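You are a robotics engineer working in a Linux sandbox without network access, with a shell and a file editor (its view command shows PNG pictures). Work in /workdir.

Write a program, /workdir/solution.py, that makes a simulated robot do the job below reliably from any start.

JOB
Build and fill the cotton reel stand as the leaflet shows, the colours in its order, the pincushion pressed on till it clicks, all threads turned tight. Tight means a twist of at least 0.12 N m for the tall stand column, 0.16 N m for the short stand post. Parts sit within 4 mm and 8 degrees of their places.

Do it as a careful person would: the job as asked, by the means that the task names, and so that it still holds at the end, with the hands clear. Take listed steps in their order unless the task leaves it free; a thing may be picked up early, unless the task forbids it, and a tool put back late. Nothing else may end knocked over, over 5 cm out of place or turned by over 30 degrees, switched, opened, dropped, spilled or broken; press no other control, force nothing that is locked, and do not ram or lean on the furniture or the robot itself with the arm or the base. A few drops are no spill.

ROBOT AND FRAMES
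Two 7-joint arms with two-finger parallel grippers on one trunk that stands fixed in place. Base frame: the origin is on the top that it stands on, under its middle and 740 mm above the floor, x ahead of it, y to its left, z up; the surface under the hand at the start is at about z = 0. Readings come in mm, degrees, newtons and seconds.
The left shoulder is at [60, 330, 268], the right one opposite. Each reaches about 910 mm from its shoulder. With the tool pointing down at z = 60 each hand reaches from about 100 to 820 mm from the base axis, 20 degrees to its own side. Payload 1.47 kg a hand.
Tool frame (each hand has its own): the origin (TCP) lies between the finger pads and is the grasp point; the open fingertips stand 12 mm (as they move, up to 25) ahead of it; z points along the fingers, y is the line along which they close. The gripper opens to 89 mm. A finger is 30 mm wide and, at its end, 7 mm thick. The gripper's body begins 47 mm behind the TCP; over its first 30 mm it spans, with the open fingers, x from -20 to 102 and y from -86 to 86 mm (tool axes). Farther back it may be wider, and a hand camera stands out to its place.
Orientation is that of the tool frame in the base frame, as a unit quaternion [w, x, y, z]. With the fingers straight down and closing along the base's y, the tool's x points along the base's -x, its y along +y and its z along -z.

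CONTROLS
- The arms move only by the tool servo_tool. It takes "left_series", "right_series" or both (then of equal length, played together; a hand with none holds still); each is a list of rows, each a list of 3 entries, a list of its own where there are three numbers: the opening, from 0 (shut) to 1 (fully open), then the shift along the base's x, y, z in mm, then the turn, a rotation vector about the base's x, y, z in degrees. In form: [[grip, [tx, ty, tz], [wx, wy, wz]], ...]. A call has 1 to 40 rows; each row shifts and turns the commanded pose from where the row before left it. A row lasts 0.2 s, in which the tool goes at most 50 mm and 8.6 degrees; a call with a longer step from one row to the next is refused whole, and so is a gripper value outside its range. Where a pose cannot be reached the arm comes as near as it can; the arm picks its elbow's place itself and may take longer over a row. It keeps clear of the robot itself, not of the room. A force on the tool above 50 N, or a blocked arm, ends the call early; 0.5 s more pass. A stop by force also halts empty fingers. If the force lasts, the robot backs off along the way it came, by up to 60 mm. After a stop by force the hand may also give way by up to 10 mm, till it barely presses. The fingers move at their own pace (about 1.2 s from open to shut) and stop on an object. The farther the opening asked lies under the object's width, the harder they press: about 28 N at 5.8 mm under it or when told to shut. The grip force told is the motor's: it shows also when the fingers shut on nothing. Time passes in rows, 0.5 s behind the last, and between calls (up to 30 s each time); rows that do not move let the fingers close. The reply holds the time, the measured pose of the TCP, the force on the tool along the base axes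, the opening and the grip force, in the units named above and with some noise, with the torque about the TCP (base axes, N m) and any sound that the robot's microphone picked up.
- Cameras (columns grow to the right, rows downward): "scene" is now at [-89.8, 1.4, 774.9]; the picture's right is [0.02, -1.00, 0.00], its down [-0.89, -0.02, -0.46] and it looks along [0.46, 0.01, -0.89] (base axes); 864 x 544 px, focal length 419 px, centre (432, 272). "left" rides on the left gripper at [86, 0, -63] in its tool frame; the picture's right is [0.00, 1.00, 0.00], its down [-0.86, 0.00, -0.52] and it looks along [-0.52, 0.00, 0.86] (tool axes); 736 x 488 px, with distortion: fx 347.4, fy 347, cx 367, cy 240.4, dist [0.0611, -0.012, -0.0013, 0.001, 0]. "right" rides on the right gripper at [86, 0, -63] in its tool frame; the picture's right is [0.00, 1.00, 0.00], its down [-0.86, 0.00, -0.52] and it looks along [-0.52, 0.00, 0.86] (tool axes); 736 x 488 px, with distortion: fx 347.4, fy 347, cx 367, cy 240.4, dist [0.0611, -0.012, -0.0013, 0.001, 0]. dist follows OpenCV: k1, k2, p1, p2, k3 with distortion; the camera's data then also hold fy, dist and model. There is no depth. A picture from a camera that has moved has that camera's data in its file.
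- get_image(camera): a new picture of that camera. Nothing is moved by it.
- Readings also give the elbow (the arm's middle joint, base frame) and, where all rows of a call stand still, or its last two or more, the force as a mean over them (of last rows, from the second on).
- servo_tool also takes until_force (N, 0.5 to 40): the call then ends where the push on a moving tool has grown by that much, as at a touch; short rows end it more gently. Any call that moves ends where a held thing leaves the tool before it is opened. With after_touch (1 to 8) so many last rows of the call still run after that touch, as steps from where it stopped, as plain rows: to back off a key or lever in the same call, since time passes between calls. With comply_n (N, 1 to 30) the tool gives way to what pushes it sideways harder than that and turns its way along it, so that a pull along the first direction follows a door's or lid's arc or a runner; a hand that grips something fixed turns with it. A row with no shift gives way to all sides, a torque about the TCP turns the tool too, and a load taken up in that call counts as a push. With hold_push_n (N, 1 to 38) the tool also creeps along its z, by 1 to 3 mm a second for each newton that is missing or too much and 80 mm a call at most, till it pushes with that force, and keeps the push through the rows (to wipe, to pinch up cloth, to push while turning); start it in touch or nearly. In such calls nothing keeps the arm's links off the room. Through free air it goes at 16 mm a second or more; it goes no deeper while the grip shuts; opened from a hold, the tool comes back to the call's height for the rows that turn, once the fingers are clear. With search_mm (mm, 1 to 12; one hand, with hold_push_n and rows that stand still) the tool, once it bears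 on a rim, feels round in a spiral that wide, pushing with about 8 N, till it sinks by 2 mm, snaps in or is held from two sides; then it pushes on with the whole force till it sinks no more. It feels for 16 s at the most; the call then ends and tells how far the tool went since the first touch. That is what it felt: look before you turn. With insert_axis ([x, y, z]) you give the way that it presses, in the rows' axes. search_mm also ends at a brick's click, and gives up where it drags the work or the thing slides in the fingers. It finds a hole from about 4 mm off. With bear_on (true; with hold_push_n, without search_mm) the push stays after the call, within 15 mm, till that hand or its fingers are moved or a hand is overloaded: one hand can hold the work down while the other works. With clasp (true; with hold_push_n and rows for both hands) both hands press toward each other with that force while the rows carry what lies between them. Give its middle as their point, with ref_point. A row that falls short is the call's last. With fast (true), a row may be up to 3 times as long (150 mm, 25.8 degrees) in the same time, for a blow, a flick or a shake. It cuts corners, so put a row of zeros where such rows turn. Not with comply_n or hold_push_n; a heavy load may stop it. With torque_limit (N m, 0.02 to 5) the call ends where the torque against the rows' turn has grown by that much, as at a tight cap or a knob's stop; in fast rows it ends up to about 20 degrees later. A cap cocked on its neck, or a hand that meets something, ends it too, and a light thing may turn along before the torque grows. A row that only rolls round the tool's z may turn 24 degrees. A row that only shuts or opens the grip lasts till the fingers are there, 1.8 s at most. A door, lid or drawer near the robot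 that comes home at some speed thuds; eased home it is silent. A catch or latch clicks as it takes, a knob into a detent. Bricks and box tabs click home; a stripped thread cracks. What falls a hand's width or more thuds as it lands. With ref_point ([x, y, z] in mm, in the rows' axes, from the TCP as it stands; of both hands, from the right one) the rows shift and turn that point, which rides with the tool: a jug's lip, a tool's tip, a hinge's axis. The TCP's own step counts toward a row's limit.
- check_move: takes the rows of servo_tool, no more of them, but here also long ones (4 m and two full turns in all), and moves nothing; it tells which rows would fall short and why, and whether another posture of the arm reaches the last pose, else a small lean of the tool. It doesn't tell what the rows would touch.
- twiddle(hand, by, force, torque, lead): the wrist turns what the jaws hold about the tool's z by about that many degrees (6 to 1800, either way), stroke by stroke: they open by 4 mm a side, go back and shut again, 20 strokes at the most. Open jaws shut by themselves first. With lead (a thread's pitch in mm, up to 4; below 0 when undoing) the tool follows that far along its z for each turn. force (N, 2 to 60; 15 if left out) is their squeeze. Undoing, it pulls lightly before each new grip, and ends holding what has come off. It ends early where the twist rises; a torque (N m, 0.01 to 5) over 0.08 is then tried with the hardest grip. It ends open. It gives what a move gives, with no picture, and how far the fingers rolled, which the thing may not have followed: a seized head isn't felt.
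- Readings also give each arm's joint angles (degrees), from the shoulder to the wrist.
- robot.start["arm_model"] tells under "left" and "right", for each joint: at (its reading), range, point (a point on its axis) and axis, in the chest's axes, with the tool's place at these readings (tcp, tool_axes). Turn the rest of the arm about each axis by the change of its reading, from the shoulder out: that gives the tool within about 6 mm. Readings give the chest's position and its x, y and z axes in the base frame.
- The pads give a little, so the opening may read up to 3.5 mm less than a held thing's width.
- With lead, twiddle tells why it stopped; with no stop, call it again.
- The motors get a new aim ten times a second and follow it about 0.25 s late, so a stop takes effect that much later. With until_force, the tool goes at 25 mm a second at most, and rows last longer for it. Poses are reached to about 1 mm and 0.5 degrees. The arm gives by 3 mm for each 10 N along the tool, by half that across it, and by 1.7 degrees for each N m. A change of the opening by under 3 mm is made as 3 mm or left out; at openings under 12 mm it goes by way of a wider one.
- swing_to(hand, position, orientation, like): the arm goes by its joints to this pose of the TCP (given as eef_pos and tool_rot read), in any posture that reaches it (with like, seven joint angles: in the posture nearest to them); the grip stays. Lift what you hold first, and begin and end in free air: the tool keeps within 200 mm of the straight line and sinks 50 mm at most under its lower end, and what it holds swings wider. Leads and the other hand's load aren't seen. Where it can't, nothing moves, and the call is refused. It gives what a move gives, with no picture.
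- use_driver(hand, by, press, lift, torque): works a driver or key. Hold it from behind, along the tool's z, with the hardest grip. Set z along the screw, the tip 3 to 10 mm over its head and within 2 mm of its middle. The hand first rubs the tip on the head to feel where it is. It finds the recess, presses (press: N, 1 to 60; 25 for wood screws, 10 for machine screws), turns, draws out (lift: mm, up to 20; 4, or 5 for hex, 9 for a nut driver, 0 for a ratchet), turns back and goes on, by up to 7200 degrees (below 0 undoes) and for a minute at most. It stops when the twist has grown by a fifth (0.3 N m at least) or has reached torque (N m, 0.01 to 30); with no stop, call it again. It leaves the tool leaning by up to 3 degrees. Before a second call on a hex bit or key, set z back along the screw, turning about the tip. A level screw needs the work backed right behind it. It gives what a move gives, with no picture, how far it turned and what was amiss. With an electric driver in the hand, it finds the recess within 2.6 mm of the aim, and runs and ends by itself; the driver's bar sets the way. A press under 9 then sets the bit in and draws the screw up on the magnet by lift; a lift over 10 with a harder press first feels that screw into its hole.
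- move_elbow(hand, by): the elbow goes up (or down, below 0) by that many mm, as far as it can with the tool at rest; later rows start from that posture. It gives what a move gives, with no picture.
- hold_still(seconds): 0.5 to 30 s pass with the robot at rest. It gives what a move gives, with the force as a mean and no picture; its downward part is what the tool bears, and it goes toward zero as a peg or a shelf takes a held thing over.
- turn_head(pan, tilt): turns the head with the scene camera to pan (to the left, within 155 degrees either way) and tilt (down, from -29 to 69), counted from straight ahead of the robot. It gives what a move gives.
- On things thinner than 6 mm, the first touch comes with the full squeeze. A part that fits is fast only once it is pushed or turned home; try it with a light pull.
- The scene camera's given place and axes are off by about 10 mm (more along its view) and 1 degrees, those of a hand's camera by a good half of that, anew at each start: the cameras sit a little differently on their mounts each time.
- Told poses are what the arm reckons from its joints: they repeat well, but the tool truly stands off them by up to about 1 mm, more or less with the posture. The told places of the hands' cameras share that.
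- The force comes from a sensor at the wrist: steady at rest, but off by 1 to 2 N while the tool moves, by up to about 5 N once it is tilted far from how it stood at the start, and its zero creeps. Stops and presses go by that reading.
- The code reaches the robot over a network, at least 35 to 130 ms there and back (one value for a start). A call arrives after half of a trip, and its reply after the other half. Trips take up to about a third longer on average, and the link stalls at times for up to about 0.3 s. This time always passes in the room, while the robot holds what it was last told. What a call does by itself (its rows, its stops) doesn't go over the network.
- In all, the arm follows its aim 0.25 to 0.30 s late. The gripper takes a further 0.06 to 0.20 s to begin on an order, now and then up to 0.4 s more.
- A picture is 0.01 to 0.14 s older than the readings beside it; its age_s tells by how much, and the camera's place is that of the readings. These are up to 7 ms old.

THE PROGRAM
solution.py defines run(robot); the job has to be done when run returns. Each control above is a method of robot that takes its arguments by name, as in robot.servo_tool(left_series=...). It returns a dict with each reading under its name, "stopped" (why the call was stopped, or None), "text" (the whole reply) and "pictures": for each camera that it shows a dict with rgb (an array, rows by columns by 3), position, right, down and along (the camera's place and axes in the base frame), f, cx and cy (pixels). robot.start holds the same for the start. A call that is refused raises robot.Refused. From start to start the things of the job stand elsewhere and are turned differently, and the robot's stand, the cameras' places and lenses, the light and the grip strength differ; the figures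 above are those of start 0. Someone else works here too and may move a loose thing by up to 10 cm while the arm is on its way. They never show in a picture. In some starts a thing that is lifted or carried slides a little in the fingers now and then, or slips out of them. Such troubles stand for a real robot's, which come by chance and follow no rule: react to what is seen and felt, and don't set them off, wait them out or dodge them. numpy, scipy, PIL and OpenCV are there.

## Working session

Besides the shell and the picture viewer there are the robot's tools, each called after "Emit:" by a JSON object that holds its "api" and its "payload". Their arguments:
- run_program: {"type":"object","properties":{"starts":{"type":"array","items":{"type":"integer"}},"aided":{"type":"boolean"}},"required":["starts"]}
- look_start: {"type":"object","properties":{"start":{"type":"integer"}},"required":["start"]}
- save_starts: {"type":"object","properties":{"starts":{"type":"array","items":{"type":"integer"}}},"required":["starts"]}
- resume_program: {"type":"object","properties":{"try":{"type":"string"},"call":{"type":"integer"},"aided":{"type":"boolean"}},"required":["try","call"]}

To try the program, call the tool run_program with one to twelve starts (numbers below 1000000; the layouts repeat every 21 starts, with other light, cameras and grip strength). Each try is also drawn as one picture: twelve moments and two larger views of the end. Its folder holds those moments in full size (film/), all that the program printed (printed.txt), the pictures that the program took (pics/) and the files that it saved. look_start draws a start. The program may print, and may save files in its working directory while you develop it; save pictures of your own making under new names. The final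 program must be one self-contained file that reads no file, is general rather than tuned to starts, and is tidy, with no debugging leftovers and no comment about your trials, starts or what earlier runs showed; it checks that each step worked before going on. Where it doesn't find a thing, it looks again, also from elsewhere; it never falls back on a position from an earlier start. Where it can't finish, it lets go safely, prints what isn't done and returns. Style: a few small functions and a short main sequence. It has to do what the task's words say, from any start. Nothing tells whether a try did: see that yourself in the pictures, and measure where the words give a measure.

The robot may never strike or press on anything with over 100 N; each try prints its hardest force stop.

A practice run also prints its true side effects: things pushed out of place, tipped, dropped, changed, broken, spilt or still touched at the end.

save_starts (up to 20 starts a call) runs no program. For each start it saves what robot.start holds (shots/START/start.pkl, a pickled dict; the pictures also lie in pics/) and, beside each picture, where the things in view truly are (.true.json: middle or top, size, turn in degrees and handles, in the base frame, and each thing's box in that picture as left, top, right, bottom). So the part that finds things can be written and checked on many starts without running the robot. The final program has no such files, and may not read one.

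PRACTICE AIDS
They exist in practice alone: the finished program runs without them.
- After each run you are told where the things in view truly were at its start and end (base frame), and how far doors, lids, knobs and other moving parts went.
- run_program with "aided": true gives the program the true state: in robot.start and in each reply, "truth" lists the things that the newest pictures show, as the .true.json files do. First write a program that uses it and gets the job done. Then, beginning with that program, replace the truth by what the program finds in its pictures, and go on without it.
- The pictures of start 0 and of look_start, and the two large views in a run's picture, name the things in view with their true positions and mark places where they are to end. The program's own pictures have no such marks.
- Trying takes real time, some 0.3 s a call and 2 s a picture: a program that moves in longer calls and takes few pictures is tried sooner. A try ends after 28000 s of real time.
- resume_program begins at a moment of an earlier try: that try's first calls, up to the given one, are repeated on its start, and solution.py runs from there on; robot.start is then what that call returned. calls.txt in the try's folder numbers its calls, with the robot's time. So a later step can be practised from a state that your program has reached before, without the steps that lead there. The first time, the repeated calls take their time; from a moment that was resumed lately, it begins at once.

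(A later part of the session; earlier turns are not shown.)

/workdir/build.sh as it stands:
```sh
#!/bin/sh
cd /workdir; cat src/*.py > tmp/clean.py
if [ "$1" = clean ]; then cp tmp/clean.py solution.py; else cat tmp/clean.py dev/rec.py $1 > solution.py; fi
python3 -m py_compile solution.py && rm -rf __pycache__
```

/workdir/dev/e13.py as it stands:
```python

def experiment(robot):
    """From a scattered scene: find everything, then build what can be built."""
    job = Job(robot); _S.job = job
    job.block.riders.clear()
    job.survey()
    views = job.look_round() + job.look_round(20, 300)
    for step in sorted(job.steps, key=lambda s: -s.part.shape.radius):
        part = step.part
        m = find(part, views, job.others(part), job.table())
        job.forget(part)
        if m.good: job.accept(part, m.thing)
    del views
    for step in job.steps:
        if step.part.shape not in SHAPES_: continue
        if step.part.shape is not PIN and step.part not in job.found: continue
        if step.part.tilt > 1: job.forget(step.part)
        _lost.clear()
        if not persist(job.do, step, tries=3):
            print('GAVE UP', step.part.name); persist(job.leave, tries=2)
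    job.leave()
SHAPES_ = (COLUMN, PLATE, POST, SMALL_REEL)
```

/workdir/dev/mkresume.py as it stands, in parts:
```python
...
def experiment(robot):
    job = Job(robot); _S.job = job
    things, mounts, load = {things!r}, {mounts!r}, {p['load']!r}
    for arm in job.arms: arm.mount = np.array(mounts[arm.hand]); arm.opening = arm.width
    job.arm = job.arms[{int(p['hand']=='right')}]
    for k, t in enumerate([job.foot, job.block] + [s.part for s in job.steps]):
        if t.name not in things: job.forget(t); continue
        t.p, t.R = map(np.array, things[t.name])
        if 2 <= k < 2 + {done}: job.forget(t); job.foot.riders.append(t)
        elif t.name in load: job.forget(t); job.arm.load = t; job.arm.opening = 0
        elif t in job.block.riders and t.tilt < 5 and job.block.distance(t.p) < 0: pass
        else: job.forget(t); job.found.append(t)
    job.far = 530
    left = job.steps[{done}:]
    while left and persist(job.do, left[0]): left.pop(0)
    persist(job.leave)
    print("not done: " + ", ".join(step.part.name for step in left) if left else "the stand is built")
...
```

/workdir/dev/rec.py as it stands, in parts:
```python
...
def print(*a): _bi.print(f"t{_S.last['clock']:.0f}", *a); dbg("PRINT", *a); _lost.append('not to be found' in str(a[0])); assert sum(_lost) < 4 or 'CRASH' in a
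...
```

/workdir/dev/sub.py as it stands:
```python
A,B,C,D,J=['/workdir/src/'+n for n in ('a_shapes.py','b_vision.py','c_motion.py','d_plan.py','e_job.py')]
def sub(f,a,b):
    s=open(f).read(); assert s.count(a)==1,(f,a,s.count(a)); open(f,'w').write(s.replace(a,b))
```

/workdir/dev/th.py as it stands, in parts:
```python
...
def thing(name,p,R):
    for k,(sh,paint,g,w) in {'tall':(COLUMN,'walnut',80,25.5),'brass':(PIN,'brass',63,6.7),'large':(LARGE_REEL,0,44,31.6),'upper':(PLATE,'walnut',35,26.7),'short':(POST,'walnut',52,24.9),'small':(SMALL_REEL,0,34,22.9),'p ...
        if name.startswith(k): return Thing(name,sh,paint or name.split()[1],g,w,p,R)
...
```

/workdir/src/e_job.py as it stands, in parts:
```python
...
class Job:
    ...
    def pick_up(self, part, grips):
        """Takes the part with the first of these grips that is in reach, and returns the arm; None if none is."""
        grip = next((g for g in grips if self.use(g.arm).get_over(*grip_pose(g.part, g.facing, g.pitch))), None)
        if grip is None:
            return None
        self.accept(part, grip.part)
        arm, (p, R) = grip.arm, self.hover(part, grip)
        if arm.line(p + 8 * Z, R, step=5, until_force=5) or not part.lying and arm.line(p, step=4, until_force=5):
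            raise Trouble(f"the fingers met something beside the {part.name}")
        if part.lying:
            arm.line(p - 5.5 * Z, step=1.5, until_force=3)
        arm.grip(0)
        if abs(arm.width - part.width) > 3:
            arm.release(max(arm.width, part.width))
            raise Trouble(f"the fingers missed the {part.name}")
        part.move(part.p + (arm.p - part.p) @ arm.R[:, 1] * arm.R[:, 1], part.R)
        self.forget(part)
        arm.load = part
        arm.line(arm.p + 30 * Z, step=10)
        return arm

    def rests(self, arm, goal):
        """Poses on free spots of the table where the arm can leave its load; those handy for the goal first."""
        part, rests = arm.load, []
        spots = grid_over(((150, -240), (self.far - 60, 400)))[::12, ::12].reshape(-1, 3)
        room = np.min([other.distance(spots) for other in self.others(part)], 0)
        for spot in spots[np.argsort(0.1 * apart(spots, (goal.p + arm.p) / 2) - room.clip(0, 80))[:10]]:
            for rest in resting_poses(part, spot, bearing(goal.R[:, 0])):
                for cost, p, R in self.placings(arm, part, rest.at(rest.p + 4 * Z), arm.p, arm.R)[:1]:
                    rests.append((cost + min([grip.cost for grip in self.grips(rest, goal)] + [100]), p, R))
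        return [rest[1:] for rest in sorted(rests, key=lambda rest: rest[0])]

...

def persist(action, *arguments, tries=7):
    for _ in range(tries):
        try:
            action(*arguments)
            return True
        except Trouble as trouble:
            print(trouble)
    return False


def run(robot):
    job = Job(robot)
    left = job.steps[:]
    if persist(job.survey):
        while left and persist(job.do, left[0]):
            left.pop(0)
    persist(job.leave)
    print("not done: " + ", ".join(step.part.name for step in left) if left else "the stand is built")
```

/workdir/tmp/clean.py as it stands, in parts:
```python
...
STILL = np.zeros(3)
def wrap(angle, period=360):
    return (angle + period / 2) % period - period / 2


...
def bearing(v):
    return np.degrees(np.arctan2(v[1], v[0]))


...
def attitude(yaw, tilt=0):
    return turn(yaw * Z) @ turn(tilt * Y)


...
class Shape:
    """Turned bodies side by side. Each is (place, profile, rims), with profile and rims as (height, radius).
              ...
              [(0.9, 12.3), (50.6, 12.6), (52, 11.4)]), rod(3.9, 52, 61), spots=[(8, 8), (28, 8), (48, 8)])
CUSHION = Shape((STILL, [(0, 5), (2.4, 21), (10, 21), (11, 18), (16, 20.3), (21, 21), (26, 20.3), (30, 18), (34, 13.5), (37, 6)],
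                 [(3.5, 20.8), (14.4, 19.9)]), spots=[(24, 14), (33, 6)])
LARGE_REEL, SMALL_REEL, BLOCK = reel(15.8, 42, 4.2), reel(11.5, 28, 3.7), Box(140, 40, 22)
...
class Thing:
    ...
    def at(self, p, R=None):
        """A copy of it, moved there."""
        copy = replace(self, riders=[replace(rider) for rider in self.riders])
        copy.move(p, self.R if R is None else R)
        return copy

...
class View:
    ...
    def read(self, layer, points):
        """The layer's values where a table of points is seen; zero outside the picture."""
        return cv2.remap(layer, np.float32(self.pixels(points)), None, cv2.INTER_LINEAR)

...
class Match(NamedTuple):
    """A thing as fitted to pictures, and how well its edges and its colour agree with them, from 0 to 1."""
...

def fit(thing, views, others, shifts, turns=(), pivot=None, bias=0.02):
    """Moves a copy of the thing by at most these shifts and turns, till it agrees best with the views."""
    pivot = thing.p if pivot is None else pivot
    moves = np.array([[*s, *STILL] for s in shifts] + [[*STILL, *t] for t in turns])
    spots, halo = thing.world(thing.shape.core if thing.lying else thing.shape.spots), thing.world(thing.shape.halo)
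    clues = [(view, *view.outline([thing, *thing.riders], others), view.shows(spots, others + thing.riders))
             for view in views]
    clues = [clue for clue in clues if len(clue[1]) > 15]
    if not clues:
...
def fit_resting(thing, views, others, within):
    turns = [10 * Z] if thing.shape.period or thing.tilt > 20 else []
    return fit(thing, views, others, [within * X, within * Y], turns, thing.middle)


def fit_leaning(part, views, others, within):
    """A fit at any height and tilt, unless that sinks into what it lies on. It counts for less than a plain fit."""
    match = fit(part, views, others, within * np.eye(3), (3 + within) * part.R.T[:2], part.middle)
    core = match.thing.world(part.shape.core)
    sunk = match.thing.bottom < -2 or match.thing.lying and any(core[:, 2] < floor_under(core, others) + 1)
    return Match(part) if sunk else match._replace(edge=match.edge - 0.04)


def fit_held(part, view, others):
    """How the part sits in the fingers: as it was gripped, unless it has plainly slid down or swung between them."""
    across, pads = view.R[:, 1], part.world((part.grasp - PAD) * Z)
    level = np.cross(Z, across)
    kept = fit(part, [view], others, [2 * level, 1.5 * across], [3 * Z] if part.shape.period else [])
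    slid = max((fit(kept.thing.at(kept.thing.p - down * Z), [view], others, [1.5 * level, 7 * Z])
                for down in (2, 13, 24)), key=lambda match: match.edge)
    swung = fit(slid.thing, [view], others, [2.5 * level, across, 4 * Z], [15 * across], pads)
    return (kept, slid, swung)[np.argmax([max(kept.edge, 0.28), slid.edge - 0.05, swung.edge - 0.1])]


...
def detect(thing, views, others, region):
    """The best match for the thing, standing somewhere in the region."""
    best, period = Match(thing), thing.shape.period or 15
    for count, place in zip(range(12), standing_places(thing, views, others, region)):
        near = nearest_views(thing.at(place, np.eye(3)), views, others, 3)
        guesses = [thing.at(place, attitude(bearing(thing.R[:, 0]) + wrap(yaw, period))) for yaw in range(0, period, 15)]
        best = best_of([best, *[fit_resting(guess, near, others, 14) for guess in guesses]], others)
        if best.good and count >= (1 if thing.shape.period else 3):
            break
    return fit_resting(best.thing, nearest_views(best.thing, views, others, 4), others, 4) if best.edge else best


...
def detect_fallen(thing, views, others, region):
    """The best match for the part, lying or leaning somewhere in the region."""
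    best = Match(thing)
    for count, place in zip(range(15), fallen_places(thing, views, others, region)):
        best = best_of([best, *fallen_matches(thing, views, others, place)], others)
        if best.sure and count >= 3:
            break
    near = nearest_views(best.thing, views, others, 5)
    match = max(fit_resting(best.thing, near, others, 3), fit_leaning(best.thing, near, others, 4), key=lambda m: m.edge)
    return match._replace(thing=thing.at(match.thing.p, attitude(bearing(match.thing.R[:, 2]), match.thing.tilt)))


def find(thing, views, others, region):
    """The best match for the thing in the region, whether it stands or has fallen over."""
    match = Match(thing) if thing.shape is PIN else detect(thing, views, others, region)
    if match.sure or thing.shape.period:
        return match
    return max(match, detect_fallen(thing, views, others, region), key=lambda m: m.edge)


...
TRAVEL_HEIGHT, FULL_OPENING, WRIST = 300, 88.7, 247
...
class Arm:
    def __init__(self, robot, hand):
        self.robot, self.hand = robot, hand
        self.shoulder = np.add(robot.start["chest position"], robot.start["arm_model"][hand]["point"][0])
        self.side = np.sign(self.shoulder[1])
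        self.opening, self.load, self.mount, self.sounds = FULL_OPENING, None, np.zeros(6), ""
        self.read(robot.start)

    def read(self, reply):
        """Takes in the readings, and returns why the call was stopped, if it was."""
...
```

Emit:
{"api": "resume_program", "payload": {"try": "040_start51", "call": 728, "aided": true}}

```text
start 51: the program ran to its end; ended at 1637 s after 151 calls; force stops 0; side effects: none; picture: runs/041_start51/film.png
truly, at the start (base frame, mm): iron stand foot middle [153.0, -15.0, 16.0], turned 95.0 degrees; brass reel pin middle [381.0, 199.0, 37.0], turned 95.0 degrees; brass reel pin middle [384.0, 165.0, 37.0], turned 95.0 degrees; brass reel pin middle [386.0, 131.0, 37.0], turned 95.0 degrees; brass reel pin middle [389.0, 97.0, 37.0], turned 95.0 degrees; large cotton reel middle [270.0, 147.0, 21.0], turned 173.0 degrees; large cotton reel middle [401.0, -65.0, 21.0], turned 11.0 degrees; large cotton reel middle [344.0, -73.0, 21.0], turned 91.0 degrees; upper tier plate middle [403.0, -174.0, 21.0], turned 170.0 degrees; small cotton reel middle [328.0, 97.0, 14.0], turned -79.0 degrees; small cotton reel middle [315.0, -198.0, 14.0], turned 157.0 degrees; small cotton reel middle [500.0, -39.0, 14.0], turned -115.0 degrees; tall stand column middle [482.0, 193.0, 61.0], turned 49.0 degrees; short stand post middle [361.0, 32.0, 31.0], turned 123.0 degrees; pincushion middle [206.0, -253.0, 18.0], turned 168.0 degrees; pin block middle [385.0, 148.0, 11.0], turned -85.0 degrees
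truly, at the end (base frame, mm): iron stand foot middle [153.0, -16.0, 16.0], turned 96.0 degrees; brass reel pin middle [193.0, 34.0, 38.0], turned 81.0 degrees; brass reel pin middle [112.0, -65.0, 38.0], turned 81.0 degrees; large cotton reel middle [193.0, 35.0, 41.0], turned 123.0 degrees; large cotton reel middle [103.0, 24.0, 41.0], turned 45.0 degrees; large cotton reel middle [112.0, -66.0, 41.0], turned 127.0 degrees; upper tier plate middle [153.0, -16.0, 126.0], turned -171.0 degrees; small cotton reel middle [179.0, -36.0, 127.0], turned -72.0 degrees; small cotton reel middle [173.0, 10.0, 127.0], turned -40.0 degrees; small cotton reel middle [127.0, 3.0, 127.0], turned 110.0 degrees; small cotton reel middle [134.0, -43.0, 127.0], turned -65.0 degrees; tall stand column middle [153.0, -16.0, 81.0], turned 107.0 degrees; short stand post middle [153.0, -16.0, 162.0], turned 108.0 degrees; pincushion middle [153.0, -16.0, 202.0], turned -142.0 degrees
t1637 the stand is built
```

```bash
cd /workdir && python3 dev/sumlog.py 041; grep "grip \|HOVER\|PUT" runs/041_start51/log.txt; python3 dev/sumlog.py 040_start51 | cut -c1-300; awk '/PRINT the upper tier plate slipped/{f=1} f{print; n++} n>5{exit}' runs/040_start51/log.txt; grep -B14 "PRINT the upper tier plate slipped" runs/040_start51/log.txt | cut -c1-150;  grep -B36 "PRINT the tall stand column slipped" runs/040_start51/log.txt | cut -c1-150; grep "detect upper\|detect tall\|fallen tall" runs/040_start51/log.txt
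```

```text
041_start51 SEARCH PUT_DOWN | L:ree1 S1 | R:rigpin <<the stand is built>> wall 297 cpu 82
HOVER t1466 small pink reel 1 small pink reel 1
   grip right cost 14.1 180 60 tilt 90 dir -157 [445.4   2.8  11.5]
PUT_DOWN t1480 right small pink reel 1
HOVER t1539 small pink reel 1 small pink reel 1
   grip left cost 11.1 180 30 tilt 90 dir 120 [330.1 -23.4  11.5]
HOVER t1593 pincushion pincushion
   grip right cost 10.7 30 15 tilt 0 dir 0 [ 205.8 -253.4   18.5]
040_start51 | L:stacol (SEE tall e0.06 c0.0) (SEE tall e0.02 c-0.0) (SEE tall e0.01 c-0.0) (SEE tall e0.02 c-0.0) <<the tall stand column slipped out of the fingers>> SEARCH | R:stacol S1 | L:pin1 S1 (SEE bras e0.68 c0.08) | L:pin2 S1 | R:pin3 S1 | L:pin4 S1 | L:greree (AIM bras e0.7 c0.11) S2 <<the
PRINT the upper tier plate slipped out of the fingers
FETCH t914 upper tier plate upper tier plate
SEARCH t914 upper tier plate
   #498 t916 servo r [ 403.4 -174.7  300.1] f [ 0.2 -0.4 -0.8] tz -0.02 w 0.0    
   #499 t918 swing r [ 341.6 -614.4  300. ] f [ 0.4 -0.4 -0.1] tz -0.02 w 0.0    [-27 -16 -16 121  -4  74   4]
   #500 t921 swing r [-129.2 -737.9  329.9] f [-0.2 -0.3  0.1] tz -0.02 w 0.0    [-91  -6 -23 106  -2  80   2]
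   #485 t900 swing r [ 340.8 -614.6  300.4] f [ 0.2 -0.4 -0.1] tz -0.02 w 41.0    [-26 -16 -17 121  -5  74  39]
   #486 t903 swing r [ 403.  -175.6  299.7] f [-0.2 -0.6 -0.2] tz -0.02 w 41.0    [ 41 -21 -14 125  -5  75  40]
HOVER t903 upper tier plate upper tier plate
   grip right cost 2.1 0 0 tilt 0 dir 0 [ 402.8 -174.5   21. ]
   #488 t905 servo r [ 402.8 -173.2  130.6] f [ 0.  -0.3 -0.3] tz -0.02 w 41.0    
   #490 image right
   fit upper tier plate 2+1 d [-0.1 -0.3  0. ] [0.  0.  0.3] e0.50 c0.76 true-est [ 0.3  0.8 -0. ] tilt 0 dyaw 0.3
   #491 t907 servo r [ 401.9 -175.2   73.4] f [-0.2 -0.6 -0.5] tz -0.02 w 41.0    
   #493 image right
   fit upper tier plate 2+1 d [0.4 0.1 0. ] [0.  0.  0.4] e0.55 c0.61 true-est [-0.   0.7 -0. ] tilt 0 dyaw -0.1
   #494 t910 servo r [ 403.5 -175.3   42.5] f [ 0.  -0.6  0. ] tz -0.02 w 41.0 5    
   #495 t911 servo r [ 403.4 -174.1   35. ] f [ 0.1 -0.3 -0.2] tz -0.02 w 41.0 5    
   #496 t913 servo r [ 403.5 -174.1   35.1] f [ 0.4 -0.3 -0.1] tz -0.02 w 25.6    
   #497 t914 servo r [ 403.2 -174.3   65.5] f [ 0.1 -0.4  0. ] tz -0.02 w 0.0 stopped in row 3 (right hand): the held thing left the tool   
PRINT the upper tier plate slipped out of the fingers
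   detect small pink reel 1 [ 316.1 -199.1    0. ] e0.47 c0.80 true-est [-1.1  1.1  0. ] tilt 0
FETCH t92 tall stand column tall stand column
   #72 t120 swing l [481.3 190.7 299.5] f [ 0.3  0.3 -0.2] tz -0.02 w 88.9    [ 42  -7 -23 112  -3  74 -39]
HOVER t120 tall stand column tall stand column
   grip left cost 1.5 300 0 tilt 0 dir 0 [481.2 191.1  61. ]
   #74 t122 servo l [481.1 191.8 174.9] f [ 0.1  0.4 -0.4] tz 0.00 w 39.6    
   #76 image left
   fit tall stand column 2+0 d [0.8 1.  0. ] [0. 0. 0.] e0.47 c0.30 true-est [-0.   0.9  0. ] tilt 0
   #77 t124 servo l [482.3 192.2 154.1] f [0.2 0.1 0.2] tz 0.00 w 39.6    
   #79 image left
   fit tall stand column 2+0 d [-0.5  0.3  0. ] [0. 0. 0.] e0.49 c0.36 true-est [0.4 0.5 0. ] tilt 0
   #80 t128 servo l [482.  191.4  88.5] f [0.1 0.2 0.1] tz -0.01 w 39.2 5    
   #81 t129 servo l [482.2 192.5  79.9] f [0.1 0.2 0.1] tz -0.01 w 39.2 5    
   #82 t131 servo l [482.2 192.5  80. ] f [0.  0.2 0.4] tz 0.00 w 25.9    
   #83 t132 servo l [482.1 192.6 110.5] f [ 0.   0.1 -0.6] tz -0.01 w 25.9    
AIM t132 left tall stand column
   #84 t134 servo l [480.8 192.6 298.6] f [ 0.1 -0.2 -1. ] tz 0.00 w 25.9    
   #85 t135 swing l [371.5  59.9 301.5] f [-5.6 -5.4  1.3] tz -0.02 w 0.0 stopped (left hand): the held thing left the tool thud  [ 60 -13 -18 118  -4
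SEEN_IN_PLACE t135 left tall stand column
   #86 t136 servo l [379.9  69.6 331.2] f [-0.1  0.3  0. ] tz -0.02 w 0.0    
   #87 t137 servo l [380.   69.8 386.6] f [0.2 0.  0. ] tz 0.00 w 0.0    
   #89 image left
   fit foot 2+1 d [-0.6 -0.3  0. ] [ 0.   0.  -0.1] e0.66 c0.56 true-est [0.6 1.2 6. ] tilt 0 dyaw -0.2
   fit tall stand column 2+0 d [ 0.2 -3.5  0. ] [0. 0. 0.] e0.06 c0.00 true-est [274.5 128.7 -24.6] tilt 0
   #90 t142 swing l [152.9 -15.9 300. ] f [0.2 0.1 0. ] tz -0.01 w 0.0    [ 90 -24 -12 128  -5  76 106]
   #92 image left
   fit foot 2+1 d [0.4 0.1 0. ] [0.  0.  0.1] e0.68 c0.74 true-est [0.3 1.1 6. ] tilt 0 dyaw -0.3
   fit tall stand column 2+0 d [-0.1  0.4  0. ] [0. 0. 0.] e0.02 c-0.00 true-est [274.3 124.8 -24.6] tilt 0
   #93 t147 swing l [153.2 -16.1 299.5] f [0.  0.1 0.2] tz -0.01 w 0.0    [ 92 -24 -14 128  -6  76 -73]
   #95 image left
   fit foot 2+1 d [0.2 0.6 0. ] [0. 0. 0.] e0.67 c0.87 true-est [0.1 0.6 6. ] tilt 0 dyaw -0.4
   fit tall stand column 2+0 d [-0.6  0.2  0. ] [0. 0. 0.] e0.01 c-0.00 true-est [274.7 124.4 -24.6] tilt 0
   #96 t151 swing l [152.9 -15.8 299.9] f [ 0.1  0.  -0.2] tz 0.00 w 0.0    [ 105  -26  -25  128  -11   76 -159]
   #98 image left
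   fit foot 2+1 d [ 0.4 -0.3  0. ] [ 0.   0.  -0.1] e0.69 c0.83 true-est [-0.3  0.9  6. ] tilt 0 dyaw -0.3
   fit tall stand column 2+0 d [-0.7 -0.1  0. ] [0. 0. 0.] e0.02 c-0.00 true-est [274.4 125.  -24.6] tilt 0
PRINT the tall stand column slipped out of the fingers
   detect tall stand column [481.2 191.1   0. ] e0.53 c0.60 true-est [0.8 1.9 0. ] tilt 0
   detect upper tier plate [ 402.8 -174.5    0. ] e0.43 c0.66 true-est [0.2 0.5 0. ] tilt 0 dyaw 0.6
   detect tall stand column [426.  108.2   0. ] e0.37 c0.49 true-est [1.  0.8 0. ] tilt 0
   fallen tall stand column [391.5 172.7  36.3] tilt 94 dir 96 e0.15 c0.28 true-est [ 35.5 -63.7  24.7] tilt 0 ddir 30
   detect tall stand column [426.5 109.    0. ] e0.39 c0.42 true-est [0.5 0.  0. ] tilt 0
   detect upper tier plate [ 401.6 -174.5    0. ] e0.41 c0.58 true-est [0.4 0.5 0. ] tilt 0 dyaw 0.5
```

```bash
cd /workdir && grep -h "PRINT" runs/0*/log.txt | sed 's/PRINT the //; s/\(brass pin\|reel\) [0-9]/\1/; s/\(large\|small\) [a-z]* reel/\1 reel/' | cut -c1-60 | sort | uniq -c | sort -rn | head -50; awk 'length>120{print FILENAME": "FNR": "length}' src/*.py; python3 -m pyflakes tmp/clean.py 2>&1 | head
```

```text
     20 stand is built
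     20 PRINT there is no room to put down the brass pin
     13 PRINT there is no room to put down the small reel
     13 PRINT no hand can get at the brass pin
     10 PRINT GAVE UP brass pin
      7 large reel does not go in
      7 brass pin does not go home
      6 small reel has been moved
      5 fingers missed the short stand post
      5 PRINT no hand can get at the small reel
      4 upper tier plate slipped out of the fingers
      4 large reel was not where it had been
      4 fingers missed the brass pin
      3 tall stand column does not go in
      3 small reel slipped out of the fingers
      3 large reel has been moved
      3 brass pin does not go in
      2 small reel was not where it had been
      2 small reel is not to be found
      2 small reel does not go home
      2 PRINT skip small reel the fingers missed the small white ree
      2 PRINT skip small reel the fingers met something beside the s
      2 PRINT skip brass pin the fingers met something beside the br
      2 PRINT not done: small reel, small pink reel, pincushion
      2 PRINT not done: small reel, pincushion
      1 upper tier plate has been moved
      1 tall stand column slipped out of the fingers
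      1 small reel is not in its place
      1 rings of the foot are not to be seen
      1 pincushion was not where it had been
      1 fingers missed the upper tier plate
      1 fingers missed the small reel
      1 brass pin slipped out of the fingers
      1 PRINT skip small reel the small pink reel has been moved
      1 PRINT not done: tall stand column, brass pin, brass pin, bra
      1 PRINT not done: brass pin, brass pin 3, brass pin 4, large r
      1 PRINT GAVE UP small reel
      1 PRINT CRASH Trouble('there is no room to put down the brass 
src/a_shapes.py: 148: 129
src/b_vision.py: 237: 121
src/b_vision.py: 291: 121
python3.13: No module named pyflakes
```

```bash
cd /workdir && python3 - <<'EOF'
exec(open('/workdir/dev/sub.py').read())
sub(A,'''CUSHION = Shape((STILL, [(0, 5), (2.4, 21), (10, 21), (11, 18), (16, 20.3), (21, 21), (26, 20.3), (30, 18), (34, 13.5), (37, 6)],
                 [(3.5, 20.8), (14.4, 19.9)]), spots=[(24, 14), (33, 6)])''','''CUSHION = Shape((STILL, [(0, 5), (2.4, 21), (10, 21), (11, 18), (16, 20.3), (21, 21), (26, 20.3), (30, 18), (34, 13.5),
                         (37, 6)], [(3.5, 20.8), (14.4, 19.9)]), spots=[(24, 14), (33, 6)])''')
sub(B,'''        guesses = [thing.at(place, attitude(bearing(thing.R[:, 0]) + wrap(yaw, period))) for yaw in range(0, period, 15)]
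''','''        guesses = [thing.at(place, attitude(yaw)) for yaw in yaws]
''')
sub(B,'''    best, period = Match(thing), thing.shape.period or 15
''','''    best, period = Match(thing), thing.shape.period or 15
    yaws = bearing(thing.R[:, 0]) + wrap(np.arange(0, period, 15), period)
''')
sub(B,'''    match = max(fit_resting(best.thing, near, others, 3), fit_leaning(best.thing, near, others, 4), key=lambda m: m.edge)
''','''    match = sharpest(fit_resting(best.thing, near, others, 3), fit_leaning(best.thing, near, others, 4))
''')
sub(B,'''max(match, detect_fallen(thing, views, others, region), key=lambda m: m.edge)''','''sharpest(match, detect_fallen(thing, views, others, region))''')
sub(B,'''    slid = max((fit(kept.thing.at(kept.thing.p - down * Z), [view], others, [1.5 * level, 7 * Z])
                for down in (2, 13, 24)), key=lambda match: match.edge)
''','''    slid = sharpest(*[fit(kept.thing.at(kept.thing.p - down * Z), [view], others, [1.5 * level, 7 * Z])
                      for down in (2, 13, 24)])
''')
sub(B,'''def fit(thing, views''','''def sharpest(*matches):
    return max(matches, key=lambda match: match.edge)


def fit(thing, views''')
sub(C,'''        self.opening, self.load, self.mount, self.sounds = FULL_OPENING, None, np.zeros(6), ""
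''','''        self.opening, self.mount, self.sounds = FULL_OPENING, np.zeros(6), ""
        self.load = self.source = None    # the part that it holds, and the pose in which it took that
''')
sub(J,'''        arm.load = part
''','''        arm.load, arm.source = part, (arm.p + 4 * Z, arm.R)
''')
sub(J,'''        """Poses on free spots of the table where the arm can leave its load; those handy for the goal first."""
''','''        """Poses in which the arm can leave its load on the table: first those handy for the goal, last as it lay."""
''')
sub(J,'''sorted(rests, key=lambda rest: rest[0])]''','''sorted(rests, key=lambda rest: rest[0])] + [arm.source]''')
sub(J,'''def persist(action, *arguments, tries=7):
    for _ in range(tries):
        try:
            action(*arguments)
            return True
        except Trouble as trouble:
            print(trouble)
    return False


def run(robot):
    job = Job(robot)
    left = job.steps[:]
    if persist(job.survey):
        while left and persist(job.do, left[0]):
            left.pop(0)
    persist(job.leave)
''','''def persist(robot, action, *arguments, tries=8):
    """Tries the action till it works, and returns whether it did."""
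    for _ in range(tries):
        try:
            action(*arguments)
            return True
        except (Trouble, robot.Refused) as trouble:
            print(trouble)
    return False


def run(robot):
    job = Job(robot)
    left = job.steps[:]
    if persist(robot, job.survey):
        while left and persist(robot, job.do, left[0]):
            left.pop(0)
    persist(robot, job.leave)
''')
EOF
sed -i 's/persist(job/persist(robot, job/g' dev/mkresume.py dev/e13.py; ./build.sh
```

```text
(no output)
```

Emit:
{"api": "run_program", "payload": {"starts": [59,60,61,63,64,65,66,67], "aided": true}}

```text
start 59: the program ran to its end; ended at 1133 s after 651 calls; force stops 0; side effects: none; picture: runs/042_start59/film.png
truly, at the start (base frame, mm): iron stand foot middle [221.0, -32.0, 16.0], turned 167.0 degrees; brass reel pin middle [377.0, 219.0, 37.0], turned 77.0 degrees; brass reel pin middle [369.0, 186.0, 37.0], turned 77.0 degrees; brass reel pin middle [361.0, 152.0, 37.0], turned 77.0 degrees; brass reel pin middle [353.0, 119.0, 37.0], turned 77.0 degrees; large cotton reel middle [288.0, 186.0, 21.0], turned -91.0 degrees; large cotton reel middle [480.0, 121.0, 21.0], turned 17.0 degrees; large cotton reel middle [277.0, 335.0, 21.0], turned -176.0 degrees; large cotton reel middle [109.0, 169.0, 21.0], turned 118.0 degrees; upper tier plate middle [413.0, -34.0, 21.0], turned -58.0 degrees; small cotton reel middle [241.0, 120.0, 14.0], turned -44.0 degrees; small cotton reel middle [407.0, -145.0, 14.0], turned -104.0 degrees; small cotton reel middle [397.0, -294.0, 14.0], turned 34.0 degrees; small cotton reel middle [433.0, 62.0, 14.0], turned -86.0 degrees; tall stand column middle [315.0, -196.0, 61.0], turned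 -68.0 degrees; short stand post middle [256.0, -225.0, 31.0], turned -112.0 degrees
truly, at the end (base frame, mm): iron stand foot middle [221.0, -32.0, 16.0], turned 167.0 degrees; brass reel pin middle [254.0, -86.0, 38.0], turned 60.0 degrees; brass reel pin middle [166.0, -65.0, 38.0], turned 61.0 degrees; brass reel pin middle [187.0, 23.0, 38.0], turned 76.0 degrees; large cotton reel middle [255.0, -85.0, 41.0], turned -60.0 degrees; large cotton reel middle [275.0, 1.0, 41.0], turned 46.0 degrees; large cotton reel middle [186.0, 23.0, 41.0], turned 163.0 degrees; large cotton reel middle [166.0, -66.0, 41.0], turned 45.0 degrees; upper tier plate middle [221.0, -32.0, 126.0], turned -12.0 degrees; small cotton reel middle [238.0, -60.0, 127.0], turned -43.0 degrees; small cotton reel middle [193.0, -51.0, 127.0], turned -179.0 degrees; small cotton reel middle [203.0, -4.0, 127.0], turned 140.0 degrees; small cotton reel middle [249.0, -13.0, 127.0], turned -111.0 degrees; tall stand column middle [221.0, -32.0, 81.0], turned -39.0 degrees; short stand post middle [221.0, -32.0, 162.0], turned -116.0 degrees; pincushion middle [221.0, -32.0, 202.0], turned 106.0 degrees
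t914 the small white reel 1 was not where it had been
t1133 the stand is built

start 60: the program ran to its end; ended at 1070 s after 610 calls; force stops 0; side effects: none; picture: runs/042_start60/film.png
truly, at the start (base frame, mm): iron stand foot middle [210.0, 93.0, 16.0], turned -114.0 degrees; brass reel pin middle [360.0, 266.0, 37.0], turned 90.0 degrees; brass reel pin middle [360.0, 232.0, 37.0], turned 90.0 degrees; brass reel pin middle [360.0, 198.0, 37.0], turned 90.0 degrees; brass reel pin middle [361.0, 164.0, 37.0], turned 90.0 degrees; large cotton reel middle [278.0, -115.0, 21.0], turned -96.0 degrees; large cotton reel middle [473.0, 94.0, 21.0], turned -59.0 degrees; large cotton reel middle [419.0, 100.0, 21.0], turned 177.0 degrees; large cotton reel middle [201.0, 285.0, 21.0], turned -67.0 degrees; upper tier plate middle [464.0, -217.0, 21.0], turned 109.0 degrees; small cotton reel middle [455.0, -106.0, 14.0], turned 155.0 degrees; small cotton reel middle [369.0, -194.0, 14.0], turned -149.0 degrees; tall stand column middle [492.0, 28.0, 61.0], turned 96.0 degrees; short stand post middle [351.0, -58.0, 31.0], turned -67.0 degrees; pincushion middle [313.0, -378.0, 18.0], turned 123.0 degrees; pin block middle [360.0, 215.0, 11.0], turned -90.0 degrees
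truly, at the end (base frame, mm): iron stand foot middle [209.0, 94.0, 16.0], turned -114.0 degrees; brass reel pin middle [186.0, 154.0, 38.0], turned 67.0 degrees; brass reel pin middle [150.0, 71.0, 38.0], turned 39.0 degrees; brass reel pin middle [232.0, 35.0, 38.0], turned 82.0 degrees; large cotton reel middle [232.0, 35.0, 41.0], turned -59.0 degrees; large cotton reel middle [269.0, 117.0, 41.0], turned -158.0 degrees; large cotton reel middle [187.0, 154.0, 41.0], turned 168.0 degrees; large cotton reel middle [150.0, 72.0, 41.0], turned -179.0 degrees; upper tier plate middle [209.0, 94.0, 126.0], turned -112.0 degrees; small cotton reel middle [222.0, 64.0, 127.0], turned 41.0 degrees; small cotton reel middle [239.0, 106.0, 127.0], turned 145.0 degrees; small cotton reel middle [196.0, 125.0, 127.0], turned -15.0 degrees; small cotton reel middle [179.0, 80.0, 127.0], turned 128.0 degrees; tall stand column middle [209.0, 94.0, 81.0], turned 102.0 degrees; short stand post middle [209.0, 94.0, 162.0], turned -99.0 degrees
t548 the large yellow reel was not where it had been
t1070 the stand is built

start 61: the program ran to its end; ended at 1032 s after 587 calls; force stops 0; side effects: none; picture: runs/042_start61/film.png
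truly, at the start (base frame, mm): iron stand foot middle [180.0, -12.0, 16.0], turned 12.0 degrees; brass reel pin middle [448.0, 234.0, 37.0], turned 54.0 degrees; brass reel pin middle [429.0, 206.0, 37.0], turned 54.0 degrees; brass reel pin middle [409.0, 178.0, 37.0], turned 54.0 degrees; brass reel pin middle [389.0, 151.0, 37.0], turned 54.0 degrees; large cotton reel middle [129.0, 128.0, 21.0], turned -162.0 degrees; large cotton reel middle [242.0, 204.0, 21.0], turned -172.0 degrees; large cotton reel middle [294.0, 156.0, 21.0], turned -100.0 degrees; upper tier plate middle [378.0, -49.0, 21.0], turned 34.0 degrees; small cotton reel middle [179.0, -158.0, 14.0], turned 79.0 degrees; small cotton reel middle [330.0, -253.0, 14.0], turned -95.0 degrees; small cotton reel middle [469.0, 44.0, 14.0], turned -93.0 degrees; small cotton reel middle [489.0, -159.0, 14.0], turned -26.0 degrees; tall stand column middle [253.0, -176.0, 61.0], turned -33.0 degrees; short stand post middle [205.0, -249.0, 31.0], turned 46.0 degrees; pincushion middle [474.0, -290.0, 18.0], turned -97.0 degrees
truly, at the end (base frame, mm): iron stand foot middle [180.0, -12.0, 16.0], turned 12.0 degrees; brass reel pin middle [234.0, -46.0, 38.0], turned 27.0 degrees; brass reel pin middle [145.0, -66.0, 38.0], turned -78.0 degrees; brass reel pin middle [214.0, 42.0, 38.0], turned 87.0 degrees; large cotton reel middle [234.0, -46.0, 41.0], turned 136.0 degrees; large cotton reel middle [213.0, 41.0, 41.0], turned 158.0 degrees; large cotton reel middle [126.0, 23.0, 41.0], turned 109.0 degrees; large cotton reel middle [145.0, -65.0, 41.0], turned -73.0 degrees; upper tier plate middle [180.0, -12.0, 126.0], turned 104.0 degrees; small cotton reel middle [151.0, 4.0, 127.0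], turned -165.0 degrees; small cotton reel middle [208.0, -29.0, 127.0], turned -36.0 degrees; small cotton reel middle [196.0, 17.0, 127.0], turned -120.0 degrees; tall stand column middle [180.0, -12.0, 81.0], turned -6.0 degrees; short stand post middle [180.0, -12.0, 162.0], turned 65.0 degrees; pincushion middle [180.0, -12.0, 202.0], turned -160.0 degrees
t1032 the stand is built

start 63: the program ran to its end; ended at 1113 s after 616 calls; force stops 0; side effects: none; picture: runs/042_start63/film.png
truly, at the start (base frame, mm): iron stand foot middle [271.0, -18.0, 16.0], turned -93.0 degrees; brass reel pin middle [352.0, 223.0, 37.0], turned 98.0 degrees; brass reel pin middle [357.0, 189.0, 37.0], turned 98.0 degrees; brass reel pin middle [362.0, 155.0, 37.0], turned 98.0 degrees; brass reel pin middle [367.0, 122.0, 37.0], turned 98.0 degrees; large cotton reel middle [145.0, 212.0, 21.0], turned 39.0 degrees; large cotton reel middle [267.0, 172.0, 21.0], turned -70.0 degrees; large cotton reel middle [103.0, -1.0, 21.0], turned -119.0 degrees; large cotton reel middle [372.0, 347.0, 21.0], turned -65.0 degrees; upper tier plate middle [442.0, 27.0, 21.0], turned -176.0 degrees; small cotton reel middle [349.0, -197.0, 14.0], turned 56.0 degrees; small cotton reel middle [151.0, -146.0, 14.0], turned -157.0 degrees; small cotton reel middle [305.0, -219.0, 14.0], turned 96.0 degrees; small cotton reel middle [295.0, -144.0, 14.0], turned 44.0 degrees; tall stand column middle [474.0, -240.0, 61.0], turned -83.0 degrees; short stand post middle [208.0, -171.0, 31.0], turned -61.0 degrees
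truly, at the end (base frame, mm): iron stand foot middle [271.0, -18.0, 16.0], turned -93.0 degrees; brass reel pin middle [228.0, 29.0, 38.0], turned 103.0 degrees; brass reel pin middle [223.0, -60.0, 38.0], turned 82.0 degrees; brass reel pin middle [314.0, -65.0, 38.0], turned 117.0 degrees; large cotton reel middle [313.0, -65.0, 41.0], turned 37.0 degrees; large cotton reel middle [318.0, 24.0, 41.0], turned -148.0 degrees; large cotton reel middle [228.0, 29.0, 41.0], turned -77.0 degrees; large cotton reel middle [223.0, -61.0, 41.0], turned -25.0 degrees; upper tier plate middle [271.0, -18.0, 126.0], turned 180.0 degrees; small cotton reel middle [248.0, 7.0, 127.0], turned 143.0 degrees; small cotton reel middle [294.0, 6.0, 127.0], turned 144.0 degrees; small cotton reel middle [294.0, -40.0, 127.0], turned 34.0 degrees; small cotton reel middle [247.0, -41.0, 127.0], turned -19.0 degrees; tall stand column middle [271.0, -18.0, 81.0], turned -86.0 degrees; short stand post middle [271.0, -18.0, 162.0], turned -59.0 degrees; pincushion middle [271.0, -18.0, 202.0], turned 155.0 degrees
t577 the large yellow reel was not where it had been
t1113 the stand is built

start 64: the program ran to its end; ended at 1220 s after 659 calls; force stops 0; side effects: none; picture: runs/042_start64/film.png
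truly, at the start (base frame, mm): iron stand foot middle [272.0, -3.0, 16.0], turned -90.0 degrees; brass reel pin middle [383.0, 221.0, 37.0], turned 90.0 degrees; brass reel pin middle [383.0, 187.0, 37.0], turned 90.0 degrees; brass reel pin middle [383.0, 153.0, 37.0], turned 90.0 degrees; brass reel pin middle [383.0, 119.0, 37.0], turned 90.0 degrees; large cotton reel middle [445.0, 103.0, 21.0], turned -4.0 degrees; large cotton reel middle [478.0, 228.0, 21.0], turned -41.0 degrees; large cotton reel middle [446.0, -65.0, 21.0], turned 48.0 degrees; upper tier plate middle [304.0, -168.0, 21.0], turned 165.0 degrees; small cotton reel middle [102.0, -149.0, 14.0], turned 150.0 degrees; small cotton reel middle [197.0, -166.0, 14.0], turned 20.0 degrees; small cotton reel middle [134.0, -20.0, 14.0], turned 53.0 degrees; small cotton reel middle [214.0, -306.0, 14.0], turned 167.0 degrees; tall stand column middle [407.0, -257.0, 61.0], turned 121.0 degrees; short stand post middle [466.0, -180.0, 31.0], turned -116.0 degrees; pincushion middle [315.0, -372.0, 18.0], turned 169.0 degrees
truly, at the end (base frame, mm): iron stand foot middle [271.0, -4.0, 16.0], turned -90.0 degrees; brass reel pin middle [226.0, 42.0, 38.0], turned 89.0 degrees; brass reel pin middle [226.0, -48.0, 38.0], turned 85.0 degrees; brass reel pin middle [316.0, -50.0, 38.0], turned 104.0 degrees; large cotton reel middle [316.0, -51.0, 41.0], turned -51.0 degrees; large cotton reel middle [226.0, 42.0, 41.0], turned 32.0 degrees; large cotton reel middle [226.0, -48.0, 41.0], turned 40.0 degrees; upper tier plate middle [272.0, -4.0, 126.0], turned 179.0 degrees; small cotton reel middle [248.0, 20.0, 127.0], turned -151.0 degrees; small cotton reel middle [296.0, 20.0, 127.0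], turned 31.0 degrees; small cotton reel middle [295.0, -28.0, 127.0], turned 68.0 degrees; small cotton reel middle [249.0, -27.0, 127.0], turned 122.0 degrees; tall stand column middle [271.0, -4.0, 81.0], turned 163.0 degrees; short stand post middle [271.0, -4.0, 162.0], turned -148.0 degrees; pincushion middle [271.0, -4.0, 202.0], turned -115.0 degrees
t607 the large yellow reel was not where it had been
t1062 the small white reel 2 has to be gripped anew
t1220 the stand is built

start 65: the program ran to its end; ended at 980 s after 567 calls; force stops 0; side effects: none; picture: runs/042_start65/film.png
truly, at the start (base frame, mm): iron stand foot middle [232.0, 290.0, 16.0], turned 179.0 degrees; brass reel pin middle [273.0, 592.0, 37.0], turned 89.0 degrees; brass reel pin middle [272.0, 558.0, 37.0], turned 89.0 degrees; brass reel pin middle [272.0, 524.0, 37.0], turned 89.0 degrees; brass reel pin middle [271.0, 490.0, 37.0], turned 89.0 degrees; large cotton reel middle [308.0, 102.0, 21.0], turned 45.0 degrees; large cotton reel middle [88.0, 548.0, 21.0], turned 154.0 degrees; large cotton reel middle [175.0, 559.0, 21.0], turned -144.0 degrees; large cotton reel middle [498.0, 311.0, 21.0], turned 162.0 degrees; upper tier plate middle [186.0, 472.0, 21.0], turned 177.0 degrees; small cotton reel middle [455.0, 187.0, 14.0], turned -167.0 degrees; small cotton reel middle [342.0, 160.0, 14.0], turned 80.0 degrees; small cotton reel middle [393.0, 137.0, 14.0], turned 141.0 degrees; tall stand column middle [77.0, 103.0, 61.0], turned -82.0 degrees; short stand post middle [427.0, -73.0, 31.0], turned 39.0 degrees; pincushion middle [353.0, 5.0, 18.0], turned 111.0 degrees
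truly, at the end (base frame, mm): iron stand foot middle [232.0, 291.0, 16.0], turned 179.0 degrees; brass reel pin middle [277.0, 335.0, 38.0], turned 14.0 degrees; brass reel pin middle [187.0, 336.0, 38.0], turned 60.0 degrees; brass reel pin middle [277.0, 245.0, 38.0], turned 30.0 degrees; large cotton reel middle [277.0, 245.0, 41.0], turned 74.0 degrees; large cotton reel middle [278.0, 335.0, 41.0], turned 71.0 degrees; large cotton reel middle [188.0, 337.0, 41.0], turned -134.0 degrees; large cotton reel middle [187.0, 247.0, 41.0], turned -18.0 degrees; upper tier plate middle [232.0, 291.0, 126.0], turned 92.0 degrees; small cotton reel middle [257.0, 268.0, 127.0], turned -86.0 degrees; small cotton reel middle [254.0, 315.0, 127.0], turned -62.0 degrees; small cotton reel middle [208.0, 313.0, 127.0], turned -131.0 degrees; small cotton reel middle [209.0, 267.0, 127.0], turned 50.0 degrees; tall stand column middle [232.0, 291.0, 81.0], turned -68.0 degrees; short stand post middle [232.0, 291.0, 162.0], turned 32.0 degrees; pincushion middle [232.0, 291.0, 202.0], turned 142.0 degrees
t980 the stand is built

start 66: the program ran to its end; ended at 1006 s after 585 calls; force stops 0; side effects: none; picture: runs/042_start66/film.png
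truly, at the start (base frame, mm): iron stand foot middle [278.0, -120.0, 16.0], turned -90.0 degrees; brass reel pin middle [344.0, 64.0, 37.0], turned 79.0 degrees; brass reel pin middle [338.0, 30.0, 37.0], turned 79.0 degrees; large cotton reel middle [265.0, 12.0, 21.0], turned 71.0 degrees; large cotton reel middle [441.0, 38.0, 21.0], turned -145.0 degrees; large cotton reel middle [262.0, 137.0, 21.0], turned 147.0 degrees; upper tier plate middle [458.0, -135.0, 21.0], turned -91.0 degrees; small cotton reel middle [321.0, -297.0, 14.0], turned 1.0 degrees; small cotton reel middle [468.0, -265.0, 14.0], turned 122.0 degrees; small cotton reel middle [368.0, -243.0, 14.0], turned -41.0 degrees; tall stand column middle [275.0, -374.0, 61.0], turned 107.0 degrees; short stand post middle [58.0, -156.0, 31.0], turned 27.0 degrees; pincushion middle [383.0, -328.0, 18.0], turned -174.0 degrees; reel stand leaflet middle [645.0, -155.0, 133.0], turned -90.0 degrees; pin block middle [347.0, 80.0, 11.0], turned -101.0 degrees
truly, at the end (base frame, mm): iron stand foot middle [278.0, -120.0, 16.0], turned -90.0 degrees; brass reel pin middle [233.0, -165.0, 38.0], turned 15.0 degrees; brass reel pin middle [233.0, -75.0, 38.0], turned 105.0 degrees; brass reel pin middle [324.0, -75.0, 38.0], turned 75.0 degrees; large cotton reel middle [324.0, -164.0, 41.0], turned 116.0 degrees; large cotton reel middle [324.0, -74.0, 41.0], turned 114.0 degrees; large cotton reel middle [233.0, -75.0, 41.0], turned 178.0 degrees; large cotton reel middle [232.0, -166.0, 41.0], turned -15.0 degrees; upper tier plate middle [279.0, -119.0, 126.0], turned -178.0 degrees; small cotton reel middle [304.0, -142.0, 127.0], turned -136.0 degrees; small cotton reel middle [300.0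, -95.0, 127.0], turned 61.0 degrees; small cotton reel middle [255.0, -96.0, 127.0], turned -178.0 degrees; small cotton reel middle [257.0, -143.0, 127.0], turned -26.0 degrees; tall stand column middle [278.0, -120.0, 81.0], turned 167.0 degrees; short stand post middle [278.0, -120.0, 162.0], turned -24.0 degrees; pincushion middle [278.0, -120.0, 202.0], turned -128.0 degrees
t425 the large green reel was not where it had been
t1006 the stand is built

start 67: the program ran to its end; ended at 1264 s after 699 calls; force stops 0; side effects: none; picture: runs/042_start67/film.png
truly, at the start (base frame, mm): iron stand foot middle [277.0, -10.0, 16.0], turned -93.0 degrees; brass reel pin middle [364.0, 251.0, 37.0], turned 84.0 degrees; brass reel pin middle [360.0, 217.0, 37.0], turned 84.0 degrees; brass reel pin middle [356.0, 184.0, 37.0], turned 84.0 degrees; brass reel pin middle [352.0, 150.0, 37.0], turned 84.0 degrees; large cotton reel middle [144.0, 124.0, 21.0], turned 154.0 degrees; large cotton reel middle [132.0, 207.0, 21.0], turned -59.0 degrees; large cotton reel middle [132.0, 39.0, 21.0], turned 124.0 degrees; large cotton reel middle [444.0, 115.0, 21.0], turned -77.0 degrees; upper tier plate middle [436.0, -2.0, 21.0], turned -178.0 degrees; small cotton reel middle [354.0, -226.0, 14.0], turned -170.0 degrees; small cotton reel middle [149.0, -113.0, 14.0], turned 132.0 degrees; small cotton reel middle [78.0, -185.0, 14.0], turned -119.0 degrees; small cotton reel middle [407.0, -226.0, 14.0], turned -76.0 degrees; tall stand column middle [375.0, -163.0, 61.0], turned -134.0 degrees; short stand post middle [419.0, -100.0, 31.0], turned -77.0 degrees
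truly, at the end (base frame, mm): iron stand foot middle [277.0, -10.0, 16.0], turned -93.0 degrees; brass reel pin middle [319.0, -58.0, 38.0], turned 26.0 degrees; brass reel pin middle [229.0, -53.0, 38.0], turned 58.0 degrees; brass reel pin middle [234.0, 38.0, 38.0], turned 87.0 degrees; large cotton reel middle [319.0, -57.0, 41.0], turned -179.0 degrees; large cotton reel middle [324.0, 32.0, 41.0], turned 45.0 degrees; large cotton reel middle [234.0, 39.0, 41.0], turned 117.0 degrees; large cotton reel middle [229.0, -52.0, 41.0], turned -64.0 degrees; upper tier plate middle [277.0, -9.0, 126.0], turned 179.0 degrees; small cotton reel middle [299.0, -32.0, 127.0], turned 141.0 degrees; small cotton reel middle [253.0, -33.0, 127.0], turned 84.0 degrees; small cotton reel middle [255.0, 14.0, 127.0], turned -77.0 degrees; small cotton reel middle [300.0, 14.0, 127.0], turned -33.0 degrees; tall stand column middle [277.0, -10.0, 81.0], turned -108.0 degrees; short stand post middle [277.0, -10.0, 162.0], turned -88.0 degrees; pincushion middle [277.0, -10.0, 202.0], turned -15.0 degrees
t506 the large green reel slipped out of the fingers
t1264 the stand is built
```

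```bash
cd /workdir; python3 dev/sumlog.py 042 | cut -c1-1000
```

```text
042_start59 | R:stacol (AIM held e0.48 SLID[ -0.3  -0.4 -25.6] [0. 0. 0.]) | R:pin1 (HOV bras e0.61 c0.06) | L:pin2 (AIM held e0.73 SLID[-0.4 -0.9 -1. ] [0. 0. 0.]) S1 | R:pin3 S1 | L:pin4 | L:greree | R:bluree | L:yelree | L:redree | R:tiepla (SEE foot e0.29 c0.32) | L:stapos (AIM tall e0.51 c0.0) (HOV smal e0.02 c0.11) SEARCH <<the small white reel 1 was not where it had been>> | R:ree1 | L:ree2 | L:ree2 | R:ree1 | R:rigpin (AIM held e0.5 SLID[-0.5 -1.  -0.8] [0. 0. 0.]) (AIM foot e0.47 c0.0) <<the stand is built>> wall 1012 cpu 82
042_start60 | L:stacol (HOV bras e0.55 c0.11) (HOV bras e0.6 c0.09) | L:pin1 S1 (HOV bras e0.65 c0.09) | L:pin2 S1 (SEE bras e0.64 c0.07) (HOV bras e0.61 c0.1) (HOV bras e0.62 c0.1) | L:pin3 S1 | L:pin4 | R:greree | R:bluree (HOV larg e0.06 c0.0) <<the large yellow reel was not where it had been>> | L:yelree | L:redree | R:tiepla (SEE foot e0.29 c0.31) | L:stapos (AIM tall e0.37 c0.0) | R:ree1 | L:ree2 | L:ree2 | R:ree1 | R:rigpin <<the stand is built>> wall 980 cpu 77
042_start61 | R:stacol | R:pin1 | L:pin2 | L:pin3 | L:pin4 | L:greree | L:bluree | R:yelree | R:redree | R:tiepla (SEE foot e0.31 c0.18) | R:stapos (AIM foot e0.53 c0.01) (INS foot e0.52 c0.04) | R:ree1 | L:ree2 (HOV smal e0.63 c-0.02) | R:ree2 | R:ree1 | R:rigpin <<the stand is built>> wall 977 cpu 92
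042_start63 | R:stacol | L:pin1 | L:pin2 | R:pin3 S1 | L:pin4 | L:greree | L:bluree (INS foot e0.45 c0.1) (HOV larg e0.0 c0.0) <<the large yellow reel was not where it had been>> | L:yelree | R:redree | L:tiepla (SEE foot e0.32 c0.44) | L:stapos (AIM tall e0.48 c0.0) | R:ree1 | R:ree2 | L:ree2 | R:ree1 | R:rigpin (AIM held e0.69 SLID[-0.6 -0.5 -1.2] [0. 0. 0.]) <<the stand is built>> wall 968 cpu 82
042_start64 | R:stacol | L:pin1 S1 | L:pin2 (INS foot e0.3 c0.57) | R:pin3 S1 | L:pin4 | L:greree | R:bluree (HOV larg e0.0 c0.0) <<the large yellow reel was not where it had been>> | R:yelree | L:redree | R:tiepla S1 (SEE foot e0.29 c0.33) | R:stapos (AIM tall e0.5 c-0.07) (SEE shor e0.37 c0.1) | R:ree1 (AIM held e0.43 SLID[-0.7 -0.9  1.5] [0. 0. 0.]) | L:ree2 (HOV smal e0.51 c-0.02) | R:ree2 PUT_DOWN <<the small white reel 2 has to be gripped anew>> | L:ree2 | R:ree1 | R:rigpin S1 <<the stand is built>> wall 1113 cpu 99
042_start65 | L:stacol | L:pin1 | L:pin2 | L:pin3 | L:pin4 | L:greree | L:bluree | L:yelree | L:redree | L:tiepla | L:stapos (AIM tall e0.49 c0.0) | L:ree1 | L:ree2 | L:ree2 | L:ree1 | L:lefpin (AIM held e0.66 SLID[-1.4  0.1  2.1] [0. 0. 0.]) S1 <<the stand is built>> wall 902 cpu 70
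042_start66 | R:stacol | R:pin1 | R:pin2 | R:pin3 | R:pin4 (HOV larg e0.0 c0.0) <<the large green reel was not where it had been>> | R:greree | R:bluree | L:yelree | L:redree | R:tiepla | R:stapos S1 | R:ree1 | R:ree2 (HOV smal e0.57 c-0.0) | R:ree2 | R:ree1 | R:rigpin <<the stand is built>> wall 935 cpu 83
042_start67 | R:stacol | R:pin1 (HOV bras e0.64 c0.07) (HOV bras e0.68 c0.07) | L:pin2 S1 (HOV bras e0.63 c0.06) (HOV bras e0.66 c-0.01) | L:pin3 S1 | L:pin4 | L:greree (SEE foot e0.0 c0.0) (SEE larg e0.0 c0.0) (SEE larg e0.1 c0.01) (SEE larg e0.09 c0.01) (SEE larg e0.1 c0.0) <<the large green reel slipped out of the fingers>> SEARCH PUT_DOWN (HOV larg e0.31 c0.65) | L:greree | R:bluree | R:yelree | L:redree (AIM held e0.64 SLID[ 0.  -0.7 -9.6] [0. 0. 0.]) | L:tiepla | R:stapos (AIM tall e0.53 c0.0) (HOV smal e0.56 c0.08) | R:ree1 | R:ree2 | L:ree2 | R:ree1 | R:rigpin <<the stand is built>> wall 1161 cpu 140
```

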